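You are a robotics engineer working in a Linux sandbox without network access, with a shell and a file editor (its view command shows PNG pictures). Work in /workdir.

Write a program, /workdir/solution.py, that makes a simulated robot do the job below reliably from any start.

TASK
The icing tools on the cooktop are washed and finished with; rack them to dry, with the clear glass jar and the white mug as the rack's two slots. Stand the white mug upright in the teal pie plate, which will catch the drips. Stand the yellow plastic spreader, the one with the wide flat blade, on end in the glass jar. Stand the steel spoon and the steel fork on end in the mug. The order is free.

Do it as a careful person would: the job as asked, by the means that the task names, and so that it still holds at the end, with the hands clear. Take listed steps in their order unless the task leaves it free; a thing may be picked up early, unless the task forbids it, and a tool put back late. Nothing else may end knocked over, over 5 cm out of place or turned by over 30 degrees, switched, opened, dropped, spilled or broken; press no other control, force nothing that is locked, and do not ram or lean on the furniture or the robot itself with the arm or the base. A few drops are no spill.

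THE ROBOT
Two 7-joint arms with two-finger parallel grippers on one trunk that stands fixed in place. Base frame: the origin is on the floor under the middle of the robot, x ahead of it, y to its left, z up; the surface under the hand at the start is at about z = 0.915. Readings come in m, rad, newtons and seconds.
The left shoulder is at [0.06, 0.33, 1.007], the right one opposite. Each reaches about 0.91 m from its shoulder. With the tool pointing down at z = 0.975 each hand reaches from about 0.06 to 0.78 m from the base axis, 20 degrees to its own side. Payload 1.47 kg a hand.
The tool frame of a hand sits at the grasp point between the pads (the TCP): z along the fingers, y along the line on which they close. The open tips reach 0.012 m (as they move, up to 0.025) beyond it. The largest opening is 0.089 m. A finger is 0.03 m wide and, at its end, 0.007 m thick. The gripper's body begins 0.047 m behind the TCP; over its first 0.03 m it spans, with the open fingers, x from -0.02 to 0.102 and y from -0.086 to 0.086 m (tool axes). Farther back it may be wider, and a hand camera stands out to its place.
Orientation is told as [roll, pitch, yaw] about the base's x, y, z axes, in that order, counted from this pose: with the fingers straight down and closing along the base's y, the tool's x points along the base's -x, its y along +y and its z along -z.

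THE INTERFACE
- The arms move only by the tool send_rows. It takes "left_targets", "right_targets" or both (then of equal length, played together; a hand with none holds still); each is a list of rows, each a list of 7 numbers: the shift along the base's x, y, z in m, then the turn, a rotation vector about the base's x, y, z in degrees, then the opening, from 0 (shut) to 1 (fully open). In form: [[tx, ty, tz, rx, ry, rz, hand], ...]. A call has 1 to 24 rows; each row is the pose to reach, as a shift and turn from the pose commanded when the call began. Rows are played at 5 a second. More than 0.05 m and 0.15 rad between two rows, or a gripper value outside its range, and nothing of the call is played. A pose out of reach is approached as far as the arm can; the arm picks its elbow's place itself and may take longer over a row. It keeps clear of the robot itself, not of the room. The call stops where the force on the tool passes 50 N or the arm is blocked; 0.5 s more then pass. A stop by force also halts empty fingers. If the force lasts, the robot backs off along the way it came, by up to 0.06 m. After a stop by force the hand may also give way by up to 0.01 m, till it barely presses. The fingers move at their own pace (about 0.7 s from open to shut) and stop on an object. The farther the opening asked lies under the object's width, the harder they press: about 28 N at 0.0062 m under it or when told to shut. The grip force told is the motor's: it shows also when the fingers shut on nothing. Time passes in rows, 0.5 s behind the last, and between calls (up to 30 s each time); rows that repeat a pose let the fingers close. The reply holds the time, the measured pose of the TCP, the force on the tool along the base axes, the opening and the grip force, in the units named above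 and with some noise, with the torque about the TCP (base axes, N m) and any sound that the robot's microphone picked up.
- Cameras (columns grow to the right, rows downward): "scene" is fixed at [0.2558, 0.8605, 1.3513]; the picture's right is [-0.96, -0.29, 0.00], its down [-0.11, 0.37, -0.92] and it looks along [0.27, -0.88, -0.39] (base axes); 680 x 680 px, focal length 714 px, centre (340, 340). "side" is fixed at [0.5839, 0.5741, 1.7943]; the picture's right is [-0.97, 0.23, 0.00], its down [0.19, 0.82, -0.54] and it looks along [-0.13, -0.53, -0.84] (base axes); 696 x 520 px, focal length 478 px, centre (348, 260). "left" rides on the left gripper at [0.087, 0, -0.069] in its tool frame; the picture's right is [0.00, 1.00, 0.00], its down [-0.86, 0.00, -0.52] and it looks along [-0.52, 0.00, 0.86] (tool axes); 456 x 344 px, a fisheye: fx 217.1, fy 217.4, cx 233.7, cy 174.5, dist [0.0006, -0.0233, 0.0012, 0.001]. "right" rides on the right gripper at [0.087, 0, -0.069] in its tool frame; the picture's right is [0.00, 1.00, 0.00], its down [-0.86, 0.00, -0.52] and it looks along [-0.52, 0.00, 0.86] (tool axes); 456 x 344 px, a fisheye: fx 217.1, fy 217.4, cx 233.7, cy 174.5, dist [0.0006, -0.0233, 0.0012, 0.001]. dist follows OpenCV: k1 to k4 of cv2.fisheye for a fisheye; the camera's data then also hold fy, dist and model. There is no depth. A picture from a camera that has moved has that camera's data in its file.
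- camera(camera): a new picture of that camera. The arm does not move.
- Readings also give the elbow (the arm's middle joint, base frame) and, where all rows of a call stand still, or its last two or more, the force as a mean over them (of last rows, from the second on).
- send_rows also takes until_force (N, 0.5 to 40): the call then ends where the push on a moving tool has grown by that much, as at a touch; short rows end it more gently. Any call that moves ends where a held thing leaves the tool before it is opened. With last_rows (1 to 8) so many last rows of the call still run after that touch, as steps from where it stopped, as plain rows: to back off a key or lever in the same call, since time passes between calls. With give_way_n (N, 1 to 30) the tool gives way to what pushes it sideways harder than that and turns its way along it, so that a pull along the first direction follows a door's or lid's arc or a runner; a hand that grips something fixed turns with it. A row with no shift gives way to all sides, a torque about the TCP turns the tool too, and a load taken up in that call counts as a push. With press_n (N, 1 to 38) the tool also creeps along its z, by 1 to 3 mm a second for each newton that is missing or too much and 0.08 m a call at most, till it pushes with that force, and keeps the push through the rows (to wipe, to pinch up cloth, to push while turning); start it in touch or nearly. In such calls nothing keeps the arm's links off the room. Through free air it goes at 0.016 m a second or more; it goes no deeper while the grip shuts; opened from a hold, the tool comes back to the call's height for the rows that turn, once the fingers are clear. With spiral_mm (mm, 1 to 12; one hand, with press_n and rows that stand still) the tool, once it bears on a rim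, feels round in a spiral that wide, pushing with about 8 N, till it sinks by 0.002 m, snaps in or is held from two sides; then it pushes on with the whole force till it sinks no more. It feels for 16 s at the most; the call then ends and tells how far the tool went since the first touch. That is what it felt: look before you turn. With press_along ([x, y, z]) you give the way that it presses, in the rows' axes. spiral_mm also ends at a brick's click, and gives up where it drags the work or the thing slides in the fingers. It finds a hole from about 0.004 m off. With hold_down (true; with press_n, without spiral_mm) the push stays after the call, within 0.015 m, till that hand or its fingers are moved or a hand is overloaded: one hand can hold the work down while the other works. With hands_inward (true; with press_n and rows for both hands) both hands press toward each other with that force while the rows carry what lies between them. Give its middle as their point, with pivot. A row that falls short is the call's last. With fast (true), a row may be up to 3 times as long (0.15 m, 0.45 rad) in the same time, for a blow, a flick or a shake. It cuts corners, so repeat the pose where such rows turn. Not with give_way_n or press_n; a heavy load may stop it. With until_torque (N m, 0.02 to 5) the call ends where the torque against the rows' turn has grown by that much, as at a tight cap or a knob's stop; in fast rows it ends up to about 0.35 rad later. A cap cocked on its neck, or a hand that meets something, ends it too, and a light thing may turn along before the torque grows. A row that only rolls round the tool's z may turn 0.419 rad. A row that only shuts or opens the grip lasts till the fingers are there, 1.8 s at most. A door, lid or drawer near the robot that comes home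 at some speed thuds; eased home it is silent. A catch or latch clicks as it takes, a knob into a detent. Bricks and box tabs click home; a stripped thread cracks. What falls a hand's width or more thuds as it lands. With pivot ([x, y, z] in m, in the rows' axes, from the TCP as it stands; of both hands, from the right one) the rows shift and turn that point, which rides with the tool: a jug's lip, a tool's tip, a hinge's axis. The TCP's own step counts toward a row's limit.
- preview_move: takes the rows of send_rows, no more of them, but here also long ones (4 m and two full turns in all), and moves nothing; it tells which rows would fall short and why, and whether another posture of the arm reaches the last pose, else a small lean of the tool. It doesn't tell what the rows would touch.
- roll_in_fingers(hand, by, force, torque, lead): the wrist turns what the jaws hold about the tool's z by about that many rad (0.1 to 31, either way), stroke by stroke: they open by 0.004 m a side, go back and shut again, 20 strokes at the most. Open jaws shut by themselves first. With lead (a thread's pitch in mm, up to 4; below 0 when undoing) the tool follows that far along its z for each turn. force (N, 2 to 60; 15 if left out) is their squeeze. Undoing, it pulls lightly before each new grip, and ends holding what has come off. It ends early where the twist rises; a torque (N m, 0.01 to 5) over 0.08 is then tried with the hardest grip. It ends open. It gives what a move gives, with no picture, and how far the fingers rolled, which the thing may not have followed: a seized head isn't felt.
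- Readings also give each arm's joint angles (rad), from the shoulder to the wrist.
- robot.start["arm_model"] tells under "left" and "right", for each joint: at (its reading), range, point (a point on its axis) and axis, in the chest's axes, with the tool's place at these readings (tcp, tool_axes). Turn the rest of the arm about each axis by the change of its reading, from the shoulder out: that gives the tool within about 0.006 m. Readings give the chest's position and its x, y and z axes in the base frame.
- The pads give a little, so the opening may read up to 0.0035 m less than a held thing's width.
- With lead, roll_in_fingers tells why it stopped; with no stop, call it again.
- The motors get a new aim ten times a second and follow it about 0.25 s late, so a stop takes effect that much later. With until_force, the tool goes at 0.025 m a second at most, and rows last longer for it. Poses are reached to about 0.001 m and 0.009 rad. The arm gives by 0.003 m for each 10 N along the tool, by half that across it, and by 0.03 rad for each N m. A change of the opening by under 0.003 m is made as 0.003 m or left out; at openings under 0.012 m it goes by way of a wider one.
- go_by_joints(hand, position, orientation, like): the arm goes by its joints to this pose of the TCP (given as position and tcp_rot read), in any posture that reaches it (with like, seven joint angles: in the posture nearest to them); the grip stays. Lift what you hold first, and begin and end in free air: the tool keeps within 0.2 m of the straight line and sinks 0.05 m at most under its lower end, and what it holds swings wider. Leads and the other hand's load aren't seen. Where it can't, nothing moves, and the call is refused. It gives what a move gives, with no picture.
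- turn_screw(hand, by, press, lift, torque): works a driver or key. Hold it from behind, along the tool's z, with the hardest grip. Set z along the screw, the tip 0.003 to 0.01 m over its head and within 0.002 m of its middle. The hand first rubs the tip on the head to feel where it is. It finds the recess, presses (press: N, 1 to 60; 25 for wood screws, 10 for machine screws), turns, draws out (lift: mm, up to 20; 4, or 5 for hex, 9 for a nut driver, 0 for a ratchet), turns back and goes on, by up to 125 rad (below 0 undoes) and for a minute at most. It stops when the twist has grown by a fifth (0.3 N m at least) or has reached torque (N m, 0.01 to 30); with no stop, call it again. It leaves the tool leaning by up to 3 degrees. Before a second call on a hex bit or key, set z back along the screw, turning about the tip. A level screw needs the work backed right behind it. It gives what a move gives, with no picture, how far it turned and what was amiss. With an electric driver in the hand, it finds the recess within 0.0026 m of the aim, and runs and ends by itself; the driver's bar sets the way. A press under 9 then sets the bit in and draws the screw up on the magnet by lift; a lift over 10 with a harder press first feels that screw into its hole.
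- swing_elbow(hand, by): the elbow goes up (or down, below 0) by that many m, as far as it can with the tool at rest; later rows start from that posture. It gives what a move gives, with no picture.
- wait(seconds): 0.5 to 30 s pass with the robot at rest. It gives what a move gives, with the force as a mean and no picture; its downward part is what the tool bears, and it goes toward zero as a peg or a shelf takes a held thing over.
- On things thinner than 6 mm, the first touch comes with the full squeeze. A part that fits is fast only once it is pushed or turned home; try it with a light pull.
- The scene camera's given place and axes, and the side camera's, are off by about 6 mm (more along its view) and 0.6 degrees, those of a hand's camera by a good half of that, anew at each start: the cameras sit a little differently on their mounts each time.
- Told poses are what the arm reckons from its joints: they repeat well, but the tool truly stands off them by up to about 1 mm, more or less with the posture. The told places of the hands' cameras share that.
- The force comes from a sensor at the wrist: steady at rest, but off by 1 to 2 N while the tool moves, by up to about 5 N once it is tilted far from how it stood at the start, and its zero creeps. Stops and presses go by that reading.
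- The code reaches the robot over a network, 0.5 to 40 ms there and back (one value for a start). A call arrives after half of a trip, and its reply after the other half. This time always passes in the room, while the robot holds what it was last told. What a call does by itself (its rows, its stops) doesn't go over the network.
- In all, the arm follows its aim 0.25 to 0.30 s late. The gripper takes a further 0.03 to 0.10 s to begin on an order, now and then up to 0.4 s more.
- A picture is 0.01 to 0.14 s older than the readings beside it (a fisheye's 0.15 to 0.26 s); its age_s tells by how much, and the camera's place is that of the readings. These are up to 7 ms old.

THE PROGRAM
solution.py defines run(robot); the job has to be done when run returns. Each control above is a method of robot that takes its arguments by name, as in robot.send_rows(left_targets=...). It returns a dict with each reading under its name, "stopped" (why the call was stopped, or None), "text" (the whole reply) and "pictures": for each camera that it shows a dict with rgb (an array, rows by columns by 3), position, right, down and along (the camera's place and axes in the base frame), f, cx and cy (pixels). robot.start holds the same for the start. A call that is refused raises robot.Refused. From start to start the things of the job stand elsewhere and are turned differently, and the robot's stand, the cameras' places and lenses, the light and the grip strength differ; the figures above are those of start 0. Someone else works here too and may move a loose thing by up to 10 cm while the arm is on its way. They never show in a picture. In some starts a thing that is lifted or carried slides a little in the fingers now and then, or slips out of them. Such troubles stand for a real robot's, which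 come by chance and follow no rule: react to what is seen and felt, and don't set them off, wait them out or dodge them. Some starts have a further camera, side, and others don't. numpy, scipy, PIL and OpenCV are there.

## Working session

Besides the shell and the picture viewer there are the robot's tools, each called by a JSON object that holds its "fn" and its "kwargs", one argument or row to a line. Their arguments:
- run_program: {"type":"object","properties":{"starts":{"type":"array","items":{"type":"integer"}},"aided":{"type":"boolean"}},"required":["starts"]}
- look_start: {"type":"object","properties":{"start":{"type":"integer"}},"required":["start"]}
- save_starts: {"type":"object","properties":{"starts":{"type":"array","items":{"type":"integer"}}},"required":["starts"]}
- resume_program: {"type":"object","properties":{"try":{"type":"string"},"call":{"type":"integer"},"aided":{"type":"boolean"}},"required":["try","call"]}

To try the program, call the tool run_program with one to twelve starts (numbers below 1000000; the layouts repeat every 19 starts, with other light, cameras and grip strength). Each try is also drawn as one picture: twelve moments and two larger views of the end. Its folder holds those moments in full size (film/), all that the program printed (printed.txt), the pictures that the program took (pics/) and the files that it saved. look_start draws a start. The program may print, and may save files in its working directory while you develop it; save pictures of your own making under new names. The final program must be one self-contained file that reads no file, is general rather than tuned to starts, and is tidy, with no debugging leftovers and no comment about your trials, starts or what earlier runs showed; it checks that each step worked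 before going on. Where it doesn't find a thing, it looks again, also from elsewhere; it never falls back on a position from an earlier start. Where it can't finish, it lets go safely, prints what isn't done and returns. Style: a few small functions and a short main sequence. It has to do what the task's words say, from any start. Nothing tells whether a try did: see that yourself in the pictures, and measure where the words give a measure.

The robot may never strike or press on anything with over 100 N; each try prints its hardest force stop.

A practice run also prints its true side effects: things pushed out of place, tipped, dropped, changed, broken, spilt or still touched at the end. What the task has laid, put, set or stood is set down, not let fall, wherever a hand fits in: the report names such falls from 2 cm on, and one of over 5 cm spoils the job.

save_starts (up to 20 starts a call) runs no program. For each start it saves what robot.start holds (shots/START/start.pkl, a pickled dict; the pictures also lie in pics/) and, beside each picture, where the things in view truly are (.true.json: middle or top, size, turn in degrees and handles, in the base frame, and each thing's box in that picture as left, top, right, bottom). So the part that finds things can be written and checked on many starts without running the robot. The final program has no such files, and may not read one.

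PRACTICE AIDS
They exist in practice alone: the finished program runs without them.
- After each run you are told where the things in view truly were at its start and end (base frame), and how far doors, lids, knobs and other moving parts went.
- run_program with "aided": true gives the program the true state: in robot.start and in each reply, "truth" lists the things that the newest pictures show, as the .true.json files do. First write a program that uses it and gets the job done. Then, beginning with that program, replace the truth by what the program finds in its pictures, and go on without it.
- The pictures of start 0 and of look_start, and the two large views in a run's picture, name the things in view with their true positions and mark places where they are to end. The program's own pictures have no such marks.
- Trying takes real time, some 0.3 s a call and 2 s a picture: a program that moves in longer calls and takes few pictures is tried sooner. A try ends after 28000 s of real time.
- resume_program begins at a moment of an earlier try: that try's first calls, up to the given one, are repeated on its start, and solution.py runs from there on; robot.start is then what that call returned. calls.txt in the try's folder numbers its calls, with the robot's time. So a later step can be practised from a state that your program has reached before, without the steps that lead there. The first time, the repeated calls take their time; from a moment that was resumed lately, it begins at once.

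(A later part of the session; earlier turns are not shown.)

{"fn": "run_program", "kwargs": {
  "starts": [1004,2001,2002,2003,2004,2005,2006,2007,2008,2009,2016,2017],
  "aided": true
}}

```text
start 1004: the program ran to its end; ended at 261 s after 160 calls; force stops 0; side effects: none; picture: runs/016_start1004/film.png
truly, at the start (base frame, m): mug middle [0.684, -0.338, 0.962], turned 143.0 degrees; pie plate middle [0.46, 0.005, 0.93], turned -90.0 degrees; plastic spreader middle [0.436, 0.26, 0.923], turned 85.0 degrees; cream jar top [0.496, -0.167, 0.919], turned -136.0 degrees; spoon middle [0.701, 0.075, 0.924], turned -88.0 degrees; mug range top [0.698, -0.349, 0.922], turned 143.0 degrees; fork middle [0.728, 0.284, 0.926], turned -122.0 degrees; glass jar middle [0.496, -0.167, 0.982], turned -136.0 degrees; silver mixer whisk middle [0.665, -0.15, 1.076], turned to -0.0 degrees (shut 0.0, open 360.0); mixing bowl middle [0.665, -0.15, 1.026], turned -90.0 degrees; silver mixer head middle [0.73, -0.15, 1.258], turned to -0.0 degrees (shut 0.0, open 50.0)
truly, at the end (base frame, m): mug middle [0.447, -0.004, 0.966], turned -160.0 degrees; pie plate middle [0.46, 0.005, 0.93], turned -90.0 degrees; plastic spreader middle [0.499, -0.166, 1.009], turned 139.0 degrees; cream jar top [0.496, -0.168, 0.919], turned -136.0 degrees; spoon middle [0.481, -0.009, 1.007], turned 151.0 degrees; mug range top [0.464, 0.002, 0.926], turned -160.0 degrees; fork middle [0.489, -0.012, 1.009], turned 154.0 degrees; glass jar middle [0.496, -0.168, 0.982], turned -136.0 degrees; silver mixer whisk middle [0.665, -0.15, 1.076], turned to -0.0 degrees (shut 0.0, open 360.0); silver mixer head middle [0.73, -0.15, 1.258], turned to -0.0 degrees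 (shut 0.0, open 50.0); mixing bowl middle [0.665, -0.15, 1.026], turned -90.0 degrees
truly, parts that move: silver mixer whisk turns from 0 (shut) to 360 (open) degrees: -0 at the start, -0 to -0 on the way, -0 at the end; silver mixer head turns from 0 (shut) to 50 (open) degrees: -0 at the start, -0 to -0 on the way, -0 at the end; silver mixer speed dial turns from 0 (shut) to 120 (open) degrees: 0 at the start, 0 to 0 on the way, 0 at the end; front left burner knob turns from 0 (shut) to 270 (open) degrees: 0 at the start, 0 to 0 on the way, 0 at the end; oven dial turns from 0 (shut) to 280 (open) degrees: 0 at the start, 0 to 0 on the way, 0 at the end; back left burner knob turns from 0 (shut) to 270 (open) degrees: 0 at the start, 0 to 0 on the way, 0 at the end; back right burner knob turns from 0 (shut) to 270 (open) degrees: 0 at the start, 0 to 0 on the way, 0 at the end; front right burner knob turns from 0 (shut) to 270 (open) degrees: 0 at the start, 0 to 0 on the way, 0 at the end
With the spoon: the spoon slipped out.

start 2001: the program ran to its end; ended at 255 s after 149 calls; force stops 0; side effects: none; picture: runs/016_start2001/film.png
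truly, at the start (base frame, m): mug middle [0.65, -0.302, 0.962], turned 13.0 degrees; pie plate middle [0.51, 0.055, 0.93], turned -90.0 degrees; plastic spreader middle [0.63, 0.241, 0.923], turned 179.0 degrees; cream jar top [0.551, -0.142, 0.919], turned 79.0 degrees; spoon middle [0.82, 0.143, 0.924], turned 139.0 degrees; mug range top [0.633, -0.306, 0.922], turned 13.0 degrees; fork middle [0.48, 0.328, 0.926], turned 168.0 degrees; glass jar middle [0.551, -0.142, 0.982], turned 79.0 degrees; silver mixer whisk middle [0.715, -0.1, 1.076], turned to -0.0 degrees (shut 0.0, open 360.0); mixing bowl middle [0.715, -0.1, 1.026], turned -90.0 degrees; silver mixer head middle [0.78, -0.1, 1.258], turned to -0.0 degrees (shut 0.0, open 50.0)
truly, at the end (base frame, m): mug middle [0.521, 0.066, 0.966], turned 58.0 degrees; pie plate middle [0.51, 0.055, 0.93], turned -90.0 degrees; plastic spreader middle [0.553, -0.144, 1.009], turned 96.0 degrees; cream jar top [0.553, -0.144, 0.919], turned 80.0 degrees; spoon middle [0.518, 0.03, 1.008], turned 105.0 degrees; mug range top [0.511, 0.051, 0.926], turned 58.0 degrees; fork middle [0.519, 0.025, 1.007], turned 103.0 degrees; glass jar middle [0.553, -0.144, 0.982], turned 80.0 degrees; silver mixer whisk middle [0.715, -0.1, 1.076], turned to -0.0 degrees (shut 0.0, open 360.0); mixing bowl middle [0.715, -0.1, 1.026], turned -90.0 degrees; silver mixer head middle [0.78, -0.1, 1.258], turned to -0.0 degrees (shut 0.0, open 50.0)
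truly, parts that move: silver mixer whisk turns from 0 (shut) to 360 (open) degrees: -0 at the start, -0 to -0 on the way, -0 at the end; silver mixer head turns from 0 (shut) to 50 (open) degrees: -0 at the start, -0 to -0 on the way, -0 at the end; silver mixer speed dial turns from 0 (shut) to 120 (open) degrees: 0 at the start, 0 to 0 on the way, 0 at the end; front left burner knob turns from 0 (shut) to 270 (open) degrees: 0 at the start, 0 to 0 on the way, 0 at the end; back left burner knob turns from 0 (shut) to 270 (open) degrees: 0 at the start, 0 to 0 on the way, 0 at the end; back right burner knob turns from 0 (shut) to 270 (open) degrees: 0 at the start, 0 to 0 on the way, 0 at the end; front right burner knob turns from 0 (shut) to 270 (open) degrees: 0 at the start, 0 to 0 on the way, 0 at the end; oven dial turns from 0 (shut) to 280 (open) degrees: 0 at the start, 0 to 0 on the way, 0 at the end

start 2002: the program ran to its end; ended at 223 s after 140 calls; force stops 0; side effects: none; picture: runs/016_start2002/film.png
truly, at the start (base frame, m): mug middle [0.451, -0.333, 0.962], turned 66.0 degrees; pie plate middle [0.46, 0.005, 0.93], turned -90.0 degrees; plastic spreader middle [0.68, 0.16, 0.923], turned -93.0 degrees; cream jar top [0.437, -0.167, 0.919], turned 138.0 degrees; spoon middle [0.842, 0.136, 0.924], turned 53.0 degrees; mug range top [0.444, -0.349, 0.922], turned 66.0 degrees; fork middle [0.526, 0.342, 0.926], turned 4.0 degrees; glass jar middle [0.437, -0.167, 0.982], turned 138.0 degrees; silver mixer whisk middle [0.665, -0.15, 1.076], turned to -0.0 degrees (shut 0.0, open 360.0); mixing bowl middle [0.665, -0.15, 1.026], turned -90.0 degrees; silver mixer head middle [0.73, -0.15, 1.258], turned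 to -0.0 degrees (shut 0.0, open 50.0); silver mixer speed dial middle [0.77, -0.075, 1.26], turned to 0.0 degrees (shut 0.0, open 120.0)
truly, at the end (base frame, m): mug middle [0.478, 0.015, 0.966], turned 40.0 degrees; pie plate middle [0.46, 0.005, 0.93], turned -90.0 degrees; plastic spreader middle [0.438, -0.166, 1.009], turned -143.0 degrees; cream jar top [0.437, -0.166, 0.919], turned 138.0 degrees; spoon middle [0.46, -0.024, 1.008], turned 113.0 degrees; mug range top [0.465, 0.003, 0.926], turned 40.0 degrees; fork middle [0.473, -0.022, 1.007], turned 108.0 degrees; glass jar middle [0.437, -0.166, 0.982], turned 138.0 degrees; silver mixer whisk middle [0.665, -0.15, 1.076], turned to -0.0 degrees (shut 0.0, open 360.0); mixing bowl middle [0.665, -0.15, 1.026], turned -90.0 degrees; silver mixer head middle [0.73, -0.15, 1.258], turned to -0.0 degrees (shut 0.0, open 50.0)
truly, parts that move: silver mixer whisk turns from 0 (shut) to 360 (open) degrees: -0 at the start, -0 to -0 on the way, -0 at the end; silver mixer head turns from 0 (shut) to 50 (open) degrees: -0 at the start, -0 to -0 on the way, -0 at the end; silver mixer speed dial turns from 0 (shut) to 120 (open) degrees: 0 at the start, 0 to 0 on the way, 0 at the end; front left burner knob turns from 0 (shut) to 270 (open) degrees: 0 at the start, 0 to 0 on the way, 0 at the end; oven dial turns from 0 (shut) to 280 (open) degrees: 0 at the start, 0 to 0 on the way, 0 at the end; back left burner knob turns from 0 (shut) to 270 (open) degrees: 0 at the start, 0 to 0 on the way, 0 at the end; oven door turns from 0 (shut) to 88 (open) degrees: -0 at the start, -0 to -0 on the way, -0 at the end; front right burner knob turns from 0 (shut) to 270 (open) degrees: 0 at the start, 0 to 0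 on the way, 0 at the end
With the spreader: the spreader slipped out.

start 2003: the program ran to its end; ended at 228 s after 146 calls; force stops 0; side effects: none; picture: runs/016_start2003/film.png
truly, at the start (base frame, m): mug middle [0.431, -0.347, 0.962], turned 116.0 degrees; pie plate middle [0.46, 0.005, 0.93], turned -90.0 degrees; plastic spreader middle [0.5, 0.17, 0.923], turned 0.0 degrees; cream jar top [0.432, -0.181, 0.919], turned 18.0 degrees; spoon middle [0.704, 0.06, 0.924], turned -125.0 degrees; mug range top [0.439, -0.363, 0.922], turned 116.0 degrees; fork middle [0.575, 0.284, 0.926], turned -6.0 degrees; glass jar middle [0.432, -0.181, 0.982], turned 18.0 degrees; silver mixer whisk middle [0.665, -0.15, 1.076], turned to -0.0 degrees (shut 0.0, open 360.0); silver mixer head middle [0.73, -0.15, 1.258], turned to -0.0 degrees (shut 0.0, open 50.0); mixing bowl middle [0.665, -0.15, 1.026], turned -90.0 degrees; silver mixer speed dial middle [0.77, -0.075, 1.26], turned to 0.0 degrees (shut 0.0, open 120.0)
truly, at the end (base frame, m): mug middle [0.444, 0.011, 0.966], turned 171.0 degrees; pie plate middle [0.46, 0.005, 0.93], turned -90.0 degrees; plastic spreader middle [0.432, -0.184, 1.009], turned 150.0 degrees; cream jar top [0.431, -0.181, 0.919], turned 18.0 degrees; spoon middle [0.484, 0.023, 1.011], turned -178.0 degrees; mug range top [0.461, 0.008, 0.926], turned 171.0 degrees; fork middle [0.488, 0.011, 1.007], turned -178.0 degrees; glass jar middle [0.431, -0.181, 0.982], turned 18.0 degrees; silver mixer whisk middle [0.665, -0.15, 1.076], turned to -0.0 degrees (shut 0.0, open 360.0); mixing bowl middle [0.665, -0.15, 1.026], turned -90.0 degrees; silver mixer head middle [0.73, -0.15, 1.258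], turned to -0.0 degrees (shut 0.0, open 50.0)
truly, parts that move: silver mixer whisk turns from 0 (shut) to 360 (open) degrees: -0 at the start, -0 to -0 on the way, -0 at the end; silver mixer head turns from 0 (shut) to 50 (open) degrees: -0 at the start, -0 to -0 on the way, -0 at the end; silver mixer speed dial turns from 0 (shut) to 120 (open) degrees: 0 at the start, 0 to 0 on the way, 0 at the end; front left burner knob turns from 0 (shut) to 270 (open) degrees: 0 at the start, 0 to 0 on the way, 0 at the end; oven dial turns from 0 (shut) to 280 (open) degrees: 0 at the start, 0 to 0 on the way, 0 at the end; back left burner knob turns from 0 (shut) to 270 (open) degrees: 0 at the start, 0 to 0 on the way, 0 at the end; oven door turns from 0 (shut) to 88 (open) degrees: -0 at the start, -0 to -0 on the way, -0 at the end
With the spreader: the spreader slipped out.

start 2004: the program ran to its end; ended at 302 s after 174 calls; force stops 0; side effects: none; picture: runs/016_start2004/film.png
truly, at the start (base frame, m): mug middle [0.432, -0.356, 0.962], turned -171.0 degrees; pie plate middle [0.441, -0.039, 0.93], turned -176.0 degrees; plastic spreader middle [0.669, 0.227, 0.923], turned 85.0 degrees; cream jar top [0.492, -0.211, 0.919], turned -90.0 degrees; spoon middle [0.848, 0.156, 0.924], turned 80.0 degrees; mug range top [0.45, -0.353, 0.922], turned -171.0 degrees; fork middle [0.486, 0.229, 0.926], turned 160.0 degrees; glass jar middle [0.492, -0.211, 0.982], turned -90.0 degrees; silver mixer whisk middle [0.665, -0.15, 1.076], turned to -0.0 degrees (shut 0.0, open 360.0); mixing bowl middle [0.665, -0.15, 1.026], turned -90.0 degrees; silver mixer head middle [0.73, -0.15, 1.258], turned to -0.0 degrees (shut 0.0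, open 50.0); silver mixer speed dial middle [0.77, -0.075, 1.26], turned to 0.0 degrees (shut 0.0, open 120.0)
truly, at the end (base frame, m): mug middle [0.432, -0.054, 0.966], turned -122.0 degrees; pie plate middle [0.441, -0.039, 0.93], turned -176.0 degrees; plastic spreader middle [0.493, -0.213, 1.009], turned -133.0 degrees; cream jar top [0.493, -0.213, 0.919], turned -91.0 degrees; spoon middle [0.425, -0.049, 1.021], turned 54.0 degrees; mug range top [0.442, -0.039, 0.926], turned -122.0 degrees; fork middle [0.419, -0.055, 1.007], turned 37.0 degrees; glass jar middle [0.493, -0.213, 0.982], turned -91.0 degrees; silver mixer whisk middle [0.665, -0.15, 1.076], turned to -0.0 degrees (shut 0.0, open 360.0); mixing bowl middle [0.665, -0.15, 1.026], turned -90.0 degrees; silver mixer head middle [0.73, -0.15, 1.258], turned to -0.0 degrees (shut 0.0, open 50.0); silver mixer speed dial middle [0.77, -0.075, 1.26], turned to 0.0 degrees (shut 0.0, open 120.0)
truly, parts that move: silver mixer whisk turns from 0 (shut) to 360 (open) degrees: -0 at the start, -0 to -0 on the way, -0 at the end; silver mixer head turns from 0 (shut) to 50 (open) degrees: -0 at the start, -0 to -0 on the way, -0 at the end; silver mixer speed dial turns from 0 (shut) to 120 (open) degrees: 0 at the start, 0 to 0 on the way, 0 at the end; front left burner knob turns from 0 (shut) to 270 (open) degrees: 0 at the start, 0 to 0 on the way, 0 at the end; back left burner knob turns from 0 (shut) to 270 (open) degrees: 0 at the start, 0 to 0 on the way, 0 at the end; oven dial turns from 0 (shut) to 280 (open) degrees: 0 at the start, 0 to 0 on the way, 0 at the end; oven door turns from 0 (shut) to 88 (open) degrees: -0 at the start, -0 to -0 on the way, -0 at the end; back right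 burner knob turns from 0 (shut) to 270 (open) degrees: 0 at the start, 0 to 0 on the way, 0 at the end
With the fork: the fork is not to be found.

start 2005: the program ran to its end; ended at 399 s after 210 calls; force stops 0; side effects: none; picture: runs/016_start2005/film.png
truly, at the start (base frame, m): mug middle [0.66, -0.344, 0.962], turned 57.0 degrees; pie plate middle [0.46, 0.005, 0.93], turned -90.0 degrees; plastic spreader middle [0.5, 0.17, 0.923], turned 0.0 degrees; cream jar top [0.487, -0.281, 0.919], turned 45.0 degrees; spoon middle [0.768, 0.144, 0.924], turned -63.0 degrees; mug range top [0.65, -0.359, 0.922], turned 57.0 degrees; fork middle [0.567, 0.286, 0.926], turned 162.0 degrees; glass jar middle [0.487, -0.281, 0.982], turned 45.0 degrees; silver mixer whisk middle [0.665, -0.15, 1.076], turned to -0.0 degrees (shut 0.0, open 360.0); silver mixer head middle [0.73, -0.15, 1.258], turned to -0.0 degrees (shut 0.0, open 50.0); mixing bowl middle [0.665, -0.15, 1.026], turned -90.0 degrees; silver mixer speed dial middle [0.77, -0.075, 1.26], turned to 0.0 degrees (shut 0.0, open 120.0)
truly, at the end (base frame, m): mug middle [0.461, 0.021, 0.966], turned 85.0 degrees; pie plate middle [0.46, 0.005, 0.93], turned -90.0 degrees; plastic spreader middle [0.486, -0.281, 1.009], turned -179.0 degrees; cream jar top [0.486, -0.279, 0.919], turned 45.0 degrees; spoon middle [0.442, -0.011, 1.008], turned 36.0 degrees; mug range top [0.459, 0.003, 0.926], turned 85.0 degrees; fork middle [0.437, -0.012, 1.006], turned 32.0 degrees; glass jar middle [0.486, -0.279, 0.982], turned 45.0 degrees; silver mixer whisk middle [0.665, -0.15, 1.076], turned to -0.0 degrees (shut 0.0, open 360.0); mixing bowl middle [0.665, -0.15, 1.026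], turned -90.0 degrees; silver mixer head middle [0.73, -0.15, 1.258], turned to -0.0 degrees (shut 0.0, open 50.0)
truly, parts that move: silver mixer whisk turns from 0 (shut) to 360 (open) degrees: -0 at the start, -0 to -0 on the way, -0 at the end; silver mixer head turns from 0 (shut) to 50 (open) degrees: -0 at the start, -0 to -0 on the way, -0 at the end; silver mixer speed dial turns from 0 (shut) to 120 (open) degrees: 0 at the start, 0 to 0 on the way, 0 at the end; front left burner knob turns from 0 (shut) to 270 (open) degrees: 0 at the start, 0 to 0 on the way, 0 at the end; back left burner knob turns from 0 (shut) to 270 (open) degrees: 0 at the start, 0 to 0 on the way, 0 at the end; oven dial turns from 0 (shut) to 280 (open) degrees: 0 at the start, 0 to 0 on the way, 0 at the end; back right burner knob turns from 0 (shut) to 270 (open) degrees: 0 at the start, 0 to 0 on the way, 0 at the end; front right burner knob turns from 0 (shut) to 270 (open) degrees: 0 at the start, 0 to 0 on the way, 0 at the end
With the fork: the fork is not to be found.
With the spoon: the spoon is not to be found.

start 2006: the program ran to its end; ended at 246 s after 151 calls; force stops 0; side effects: none; picture: runs/016_start2006/film.png
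truly, at the start (base frame, m): mug middle [0.625, -0.242, 0.962], turned 119.0 degrees; pie plate middle [0.61, 0.055, 0.93], turned -90.0 degrees; plastic spreader middle [0.65, 0.22, 0.923], turned 0.0 degrees; cream jar top [0.643, -0.098, 0.919], turned -16.0 degrees; spoon middle [0.851, 0.162, 0.924], turned 174.0 degrees; mug range top [0.634, -0.258, 0.922], turned 119.0 degrees; fork middle [0.885, 0.323, 0.926], turned 34.0 degrees; glass jar middle [0.643, -0.098, 0.982], turned -16.0 degrees
truly, at the end (base frame, m): mug middle [0.613, 0.075, 0.966], turned 84.0 degrees; pie plate middle [0.61, 0.055, 0.93], turned -90.0 degrees; plastic spreader middle [0.642, -0.098, 1.009], turned 84.0 degrees; cream jar top [0.644, -0.099, 0.919], turned -15.0 degrees; spoon middle [0.615, 0.036, 1.008], turned 98.0 degrees; mug range top [0.611, 0.057, 0.926], turned 84.0 degrees; fork middle [0.613, 0.031, 1.007], turned 96.0 degrees; glass jar middle [0.644, -0.099, 0.982], turned -15.0 degrees; silver mixer whisk middle [0.815, -0.1, 1.076], turned to -0.0 degrees (shut 0.0, open 360.0); mixing bowl middle [0.815, -0.1, 1.026], turned -90.0 degrees; silver mixer head middle [0.88, -0.1, 1.258], turned to -0.0 degrees (shut 0.0, open 50.0)
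truly, parts that move: silver mixer whisk turns from 0 (shut) to 360 (open) degrees: -0 at the start, -0 to -0 on the way, -0 at the end; silver mixer head turns from 0 (shut) to 50 (open) degrees: -0 at the start, -0 to -0 on the way, -0 at the end; silver mixer speed dial turns from 0 (shut) to 120 (open) degrees: 0 at the start, 0 to 0 on the way, 0 at the end; back left burner knob turns from 0 (shut) to 270 (open) degrees: 0 at the start, 0 to 0 on the way, 0 at the end; front left burner knob turns from 0 (shut) to 270 (open) degrees: 0 at the start, 0 to 0 on the way, 0 at the end; back right burner knob turns from 0 (shut) to 270 (open) degrees: 0 at the start, 0 to 0 on the way, 0 at the end; front right burner knob turns from 0 (shut) to 270 (open) degrees: 0 at the start, 0 to 0 on the way, 0 at the end; oven dial turns from 0 (shut) to 280 (open) degrees: 0 at the start, 0 to 0 on the way, 0 at the end

start 2007: the program ran to its end; ended at 240 s after 145 calls; force stops 0; side effects: none; picture: runs/016_start2007/film.png
truly, at the start (base frame, m): mug middle [0.471, -0.349, 0.962], turned 150.0 degrees; pie plate middle [0.46, 0.005, 0.93], turned -90.0 degrees; plastic spreader middle [0.5, 0.17, 0.923], turned 0.0 degrees; cream jar top [0.453, -0.161, 0.919], turned 112.0 degrees; spoon middle [0.703, 0.209, 0.924], turned 122.0 degrees; mug range top [0.487, -0.358, 0.922], turned 150.0 degrees; fork middle [0.476, 0.335, 0.926], turned 176.0 degrees; glass jar middle [0.453, -0.161, 0.982], turned 112.0 degrees; silver mixer whisk middle [0.665, -0.15, 1.076], turned to -0.0 degrees (shut 0.0, open 360.0); mixing bowl middle [0.665, -0.15, 1.026], turned -90.0 degrees; silver mixer head middle [0.73, -0.15, 1.258], turned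 to -0.0 degrees (shut 0.0, open 50.0); silver mixer speed dial middle [0.77, -0.075, 1.26], turned to 0.0 degrees (shut 0.0, open 120.0); stand mixer middle [0.72, -0.15, 1.052], turned -90.0 degrees
truly, at the end (base frame, m): mug middle [0.446, 0.003, 0.966], turned 179.0 degrees; pie plate middle [0.46, 0.005, 0.93], turned -90.0 degrees; plastic spreader middle [0.455, -0.159, 1.009], turned 174.0 degrees; cream jar top [0.453, -0.161, 0.919], turned 112.0 degrees; spoon middle [0.444, -0.017, 1.004], turned 51.0 degrees; mug range top [0.464, 0.002, 0.926], turned 179.0 degrees; fork middle [0.451, -0.02, 1.007], turned 61.0 degrees; glass jar middle [0.453, -0.161, 0.982], turned 112.0 degrees; silver mixer whisk middle [0.665, -0.15, 1.076], turned to -0.0 degrees (shut 0.0, open 360.0); mixing bowl middle [0.665, -0.15, 1.026], turned -90.0 degrees; silver mixer head middle [0.73, -0.15, 1.258], turned to -0.0 degrees (shut 0.0, open 50.0)
truly, parts that move: silver mixer whisk turns from 0 (shut) to 360 (open) degrees: -0 at the start, -0 to -0 on the way, -0 at the end; silver mixer head turns from 0 (shut) to 50 (open) degrees: -0 at the start, -0 to -0 on the way, -0 at the end; silver mixer speed dial turns from 0 (shut) to 120 (open) degrees: 0 at the start, 0 to 0 on the way, 0 at the end; front left burner knob turns from 0 (shut) to 270 (open) degrees: 0 at the start, 0 to 0 on the way, 0 at the end; oven dial turns from 0 (shut) to 280 (open) degrees: 0 at the start, 0 to 0 on the way, 0 at the end; back left burner knob turns from 0 (shut) to 270 (open) degrees: 0 at the start, 0 to 0 on the way, 0 at the end; back right burner knob turns from 0 (shut) to 270 (open) degrees: 0 at the start, 0 to 0 on the way, 0 at the end; front right burner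 knob turns from 0 (shut) to 270 (open) degrees: 0 at the start, 0 to 0 on the way, 0 at the end

start 2008: the program ran to its end; ended at 236 s after 145 calls; force stops 0; side effects: none; picture: runs/016_start2008/film.png
truly, at the start (base frame, m): mug middle [0.552, -0.332, 0.962], turned -177.0 degrees; pie plate middle [0.46, 0.005, 0.93], turned -90.0 degrees; plastic spreader middle [0.55, 0.191, 0.923], turned -5.0 degrees; cream jar top [0.499, -0.165, 0.919], turned 106.0 degrees; spoon middle [0.819, 0.107, 0.924], turned -115.0 degrees; mug range top [0.57, -0.331, 0.922], turned -177.0 degrees; fork middle [0.481, 0.304, 0.926], turned 170.0 degrees; glass jar middle [0.499, -0.165, 0.982], turned 106.0 degrees; silver mixer whisk middle [0.665, -0.15, 1.076], turned to -0.0 degrees (shut 0.0, open 360.0); mixing bowl middle [0.665, -0.15, 1.026], turned -90.0 degrees; silver mixer head middle [0.73, -0.15, 1.258], turned to -0.0 degrees (shut 0.0, open 50.0)
truly, at the end (base frame, m): mug middle [0.45, -0.006, 0.966], turned -143.0 degrees; pie plate middle [0.46, 0.005, 0.93], turned -90.0 degrees; plastic spreader middle [0.499, -0.166, 1.009], turned 64.0 degrees; cream jar top [0.498, -0.165, 0.919], turned 105.0 degrees; spoon middle [0.464, 0.003, 1.026], turned -1.0 degrees; mug range top [0.464, 0.005, 0.926], turned -143.0 degrees; fork middle [0.441, -0.009, 1.007], turned 36.0 degrees; glass jar middle [0.498, -0.165, 0.982], turned 105.0 degrees; silver mixer whisk middle [0.665, -0.15, 1.076], turned to -0.0 degrees (shut 0.0, open 360.0); mixing bowl middle [0.665, -0.15, 1.026], turned -90.0 degrees; silver mixer head middle [0.73, -0.15, 1.258], turned to -0.0 degrees (shut 0.0, open 50.0)
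truly, parts that move: silver mixer whisk turns from 0 (shut) to 360 (open) degrees: -0 at the start, -0 to -0 on the way, -0 at the end; silver mixer head turns from 0 (shut) to 50 (open) degrees: -0 at the start, -0 to -0 on the way, -0 at the end; silver mixer speed dial turns from 0 (shut) to 120 (open) degrees: 0 at the start, 0 to 0 on the way, 0 at the end; front left burner knob turns from 0 (shut) to 270 (open) degrees: 0 at the start, 0 to 0 on the way, 0 at the end; oven dial turns from 0 (shut) to 280 (open) degrees: 0 at the start, 0 to 0 on the way, 0 at the end; back left burner knob turns from 0 (shut) to 270 (open) degrees: 0 at the start, 0 to 0 on the way, 0 at the end; back right burner knob turns from 0 (shut) to 270 (open) degrees: 0 at the start, 0 to 0 on the way, 0 at the end; front right burner knob turns from 0 (shut) to 270 (open) degrees: 0 at the start, 0 to 0 on the way, 0 at the end
With the spreader: the spreader is not between the fingers.

start 2009: the program ran to its end; ended at 206 s after 129 calls; force stops 0; side effects: none; picture: runs/016_start2009/film.png
truly, at the start (base frame, m): mug middle [0.65, -0.363, 0.962], turned -171.0 degrees; pie plate middle [0.51, 0.005, 0.93], turned -90.0 degrees; plastic spreader middle [0.548, 0.194, 0.923], turned 155.0 degrees; cream jar top [0.495, -0.275, 0.919], turned 63.0 degrees; spoon middle [0.816, 0.224, 0.924], turned 63.0 degrees; mug range top [0.668, -0.36, 0.922], turned -171.0 degrees; fork middle [0.564, 0.305, 0.926], turned -175.0 degrees; glass jar middle [0.495, -0.275, 0.982], turned 63.0 degrees; silver mixer whisk middle [0.715, -0.15, 1.076], turned to -0.0 degrees (shut 0.0, open 360.0); mixing bowl middle [0.715, -0.15, 1.026], turned -90.0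 degrees; silver mixer head middle [0.78, -0.15, 1.258], turned to -0.0 degrees (shut 0.0, open 50.0)
truly, at the end (base frame, m): mug middle [0.495, -0.002, 0.966], turned -158.0 degrees; pie plate middle [0.51, 0.005, 0.93], turned -90.0 degrees; plastic spreader middle [0.496, -0.277, 1.009], turned -118.0 degrees; cream jar top [0.496, -0.277, 0.919], turned 63.0 degrees; spoon middle [0.489, -0.011, 1.008], turned 67.0 degrees; mug range top [0.512, 0.004, 0.926], turned -158.0 degrees; fork middle [0.501, -0.02, 1.007], turned 61.0 degrees; glass jar middle [0.496, -0.277, 0.982], turned 63.0 degrees; silver mixer whisk middle [0.715, -0.15, 1.076], turned to -0.0 degrees (shut 0.0, open 360.0); mixing bowl middle [0.715, -0.15, 1.026], turned -90.0 degrees; silver mixer head middle [0.78, -0.15, 1.258], turned to -0.0 degrees (shut 0.0, open 50.0)
truly, parts that move: silver mixer whisk turns from 0 (shut) to 360 (open) degrees: -0 at the start, -0 to -0 on the way, -0 at the end; silver mixer head turns from 0 (shut) to 50 (open) degrees: -0 at the start, -0 to -0 on the way, -0 at the end; silver mixer speed dial turns from 0 (shut) to 120 (open) degrees: 0 at the start, 0 to 0 on the way, 0 at the end; front left burner knob turns from 0 (shut) to 270 (open) degrees: 0 at the start, 0 to 0 on the way, 0 at the end; back left burner knob turns from 0 (shut) to 270 (open) degrees: 0 at the start, 0 to 0 on the way, 0 at the end; back right burner knob turns from 0 (shut) to 270 (open) degrees: 0 at the start, 0 to 0 on the way, 0 at the end; front right burner knob turns from 0 (shut) to 270 (open) degrees: 0 at the start, 0 to 0 on the way, 0 at the end; oven dial turns from 0 (shut) to 280 (open) degrees: 0 at the start, 0 to 0 on the way, 0 at the end

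start 2016: the program ran to its end; ended at 289 s after 185 calls; force stops 0; side effects: none; picture: runs/016_start2016/film.png
truly, at the start (base frame, m): mug middle [0.578, -0.247, 0.962], turned 135.0 degrees; pie plate middle [0.56, 0.105, 0.93], turned -90.0 degrees; plastic spreader middle [0.84, 0.33, 0.923], turned -138.0 degrees; cream jar top [0.553, -0.058, 0.919], turned 146.0 degrees; spoon middle [0.766, 0.096, 0.924], turned 180.0 degrees; mug range top [0.591, -0.26, 0.922], turned 135.0 degrees; fork middle [0.628, 0.35, 0.926], turned 33.0 degrees; glass jar middle [0.553, -0.058, 0.982], turned 146.0 degrees; silver mixer whisk middle [0.765, -0.05, 1.076], turned to -0.0 degrees (shut 0.0, open 360.0); mixing bowl middle [0.765, -0.05, 1.026], turned -90.0 degrees
truly, at the end (base frame, m): mug middle [0.545, 0.103, 0.966], turned -171.0 degrees; pie plate middle [0.56, 0.105, 0.93], turned -90.0 degrees; plastic spreader middle [0.552, -0.057, 1.009], turned 152.0 degrees; cream jar top [0.552, -0.055, 0.919], turned 144.0 degrees; spoon middle [0.567, 0.078, 1.008], turned 130.0 degrees; mug range top [0.562, 0.106, 0.926], turned -171.0 degrees; fork middle [0.582, 0.087, 1.007], turned 129.0 degrees; glass jar middle [0.552, -0.055, 0.982], turned 144.0 degrees; silver mixer whisk middle [0.765, -0.05, 1.076], turned to -0.0 degrees (shut 0.0, open 360.0); mixing bowl middle [0.765, -0.05, 1.026], turned -90.0 degrees; silver mixer head middle [0.83, -0.05, 1.258], turned to -0.0 degrees (shut 0.0, open 50.0); silver mixer speed dial middle [0.87, 0.025, 1.26], turned to 0.0 degrees (shut 0.0, open 120.0)
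truly, parts that move: silver mixer whisk turns from 0 (shut) to 360 (open) degrees: -0 at the start, -0 to -0 on the way, -0 at the end; silver mixer head turns from 0 (shut) to 50 (open) degrees: -0 at the start, -0 to -0 on the way, -0 at the end; silver mixer speed dial turns from 0 (shut) to 120 (open) degrees: 0 at the start, 0 to 0 on the way, 0 at the end; front left burner knob turns from 0 (shut) to 270 (open) degrees: 0 at the start, 0 to 0 on the way, 0 at the end; back left burner knob turns from 0 (shut) to 270 (open) degrees: 0 at the start, 0 to 0 on the way, 0 at the end; front right burner knob turns from 0 (shut) to 270 (open) degrees: 0 at the start, 0 to 0 on the way, 0 at the end; back right burner knob turns from 0 (shut) to 270 (open) degrees: 0 at the start, 0 to 0 on the way, 0 at the end; oven door turns from 0 (shut) to 88 (open) degrees: -0 at the start, -0 to -0 on the way, -0 at the end
With the mug: the mug is not between the fingers.

start 2017: the program ran to its end; ended at 235 s after 144 calls; force stops 0; side effects: none; picture: runs/016_start2017/film.png
truly, at the start (base frame, m): mug middle [0.46, -0.358, 0.962], turned -179.0 degrees; pie plate middle [0.36, 0.005, 0.93], turned -90.0 degrees; plastic spreader middle [0.6, 0.2, 0.923], turned 71.0 degrees; cream jar top [0.386, -0.182, 0.919], turned 152.0 degrees; spoon middle [0.752, 0.111, 0.924], turned 94.0 degrees; mug range top [0.478, -0.358, 0.922], turned -179.0 degrees; fork middle [0.426, 0.239, 0.926], turned 25.0 degrees; glass jar middle [0.386, -0.182, 0.982], turned 152.0 degrees; silver mixer whisk middle [0.565, -0.15, 1.076], turned to -0.0 degrees (shut 0.0, open 360.0); mixing bowl middle [0.565, -0.15, 1.026], turned -90.0 degrees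; silver mixer head middle [0.63, -0.15, 1.258], turned to -0.0 degrees (shut 0.0, open 50.0); silver mixer speed dial middle [0.67, -0.075, 1.26], turned to 0.0 degrees (shut 0.0, open 120.0); stand mixer middle [0.62, -0.15, 1.052], turned -90.0 degrees
truly, at the end (base frame, m): mug middle [0.356, -0.003, 0.966], turned -120.0 degrees; pie plate middle [0.36, 0.005, 0.93], turned -90.0 degrees; plastic spreader middle [0.389, -0.184, 1.009], turned 91.0 degrees; cream jar top [0.386, -0.183, 0.919], turned 152.0 degrees; spoon middle [0.357, -0.009, 1.005], turned 74.0 degrees; mug range top [0.365, 0.013, 0.926], turned -120.0 degrees; fork middle [0.371, -0.013, 1.007], turned 104.0 degrees; glass jar middle [0.386, -0.183, 0.982], turned 152.0 degrees; silver mixer whisk middle [0.565, -0.15, 1.076], turned to -0.0 degrees (shut 0.0, open 360.0); mixing bowl middle [0.565, -0.15, 1.026], turned -90.0 degrees; silver mixer head middle [0.63, -0.15, 1.258], turned to -0.0 degrees (shut 0.0, open 50.0)
truly, parts that move: silver mixer whisk turns from 0 (shut) to 360 (open) degrees: -0 at the start, -0 to -0 on the way, -0 at the end; silver mixer head turns from 0 (shut) to 50 (open) degrees: -0 at the start, -0 to -0 on the way, -0 at the end; silver mixer speed dial turns from 0 (shut) to 120 (open) degrees: 0 at the start, 0 to 0 on the way, 0 at the end; front left burner knob turns from 0 (shut) to 270 (open) degrees: 0 at the start, 0 to 0 on the way, 0 at the end; back left burner knob turns from 0 (shut) to 270 (open) degrees: 0 at the start, 0 to 0 on the way, 0 at the end; back right burner knob turns from 0 (shut) to 270 (open) degrees: 0 at the start, 0 to 0 on the way, 0 at the end; front right burner knob turns from 0 (shut) to 270 (open) degrees: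 0 at the start, 0 to 0 on the way, 0 at the end; oven dial turns from 0 (shut) to 280 (open) degrees: 0 at the start, 0 to 0 on the way, 0 at the end
With the spreader: the spreader is not between the fingers.
```

```bash
cd /workdir && ls && wc -l src/* && cat mk.sh && ls runs | tail -30
```

```text
carve.py
data.py
dev.py
ed.py
fake.py
fk.sh
geo.py
jar_data.pkl
jar_data.py
jar_map.py
kin.py
lg.py
mk.sh
mug_map.py
o1.txt
o2.txt
old
ov.py
pics
runs
sheet.py
shots
slides.py
sol_dev_v1.py
solution.py
src
stand_cases.pkl
start0
t.py
t1.py
t11.py
t11b.py
t11c.py
t2.py
t20.py
t3.py
t_cook.py
t_cook2.py
t_dq.py
t_find.py
t_flip.py
t_jar.py
t_lay.py
t_sep.py
t_shape.py
t_stand.py
t_stand2.py
t_sw.py
truths.py
views_jar.pkl
views_mug.pkl
viz
  138 src/a_kin.py
  334 src/b_move.py
  120 src/c_see.py
  179 src/d_match.py
  241 src/e_eyes.py
  340 src/f_job.py
   72 src/z_log.py
 1424 total
#!/bin/bash
# ./mk.sh : with the log;  ./mk.sh final : without
cd /workdir
if [ "$1" = final ]; then cat src/[a-f]_*.py | grep -v '^ *note(' > solution.py; else cat src/[a-f]_*.py src/z_log.py > solution.py; fi
014_start45
014_start46
014_start48
014_start50
014_start51
014_start52
015_start1001
015_start1002
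015_start1003
015_start1004
015_start1005
015_start1006
015_start1007
015_start1008
015_start1009
015_start1010
015_start1011
015_start1012
016_start1004
016_start2001
016_start2002
016_start2003
016_start2004
016_start2005
016_start2006
016_start2007
016_start2008
016_start2009
016_start2016
016_start2017
```

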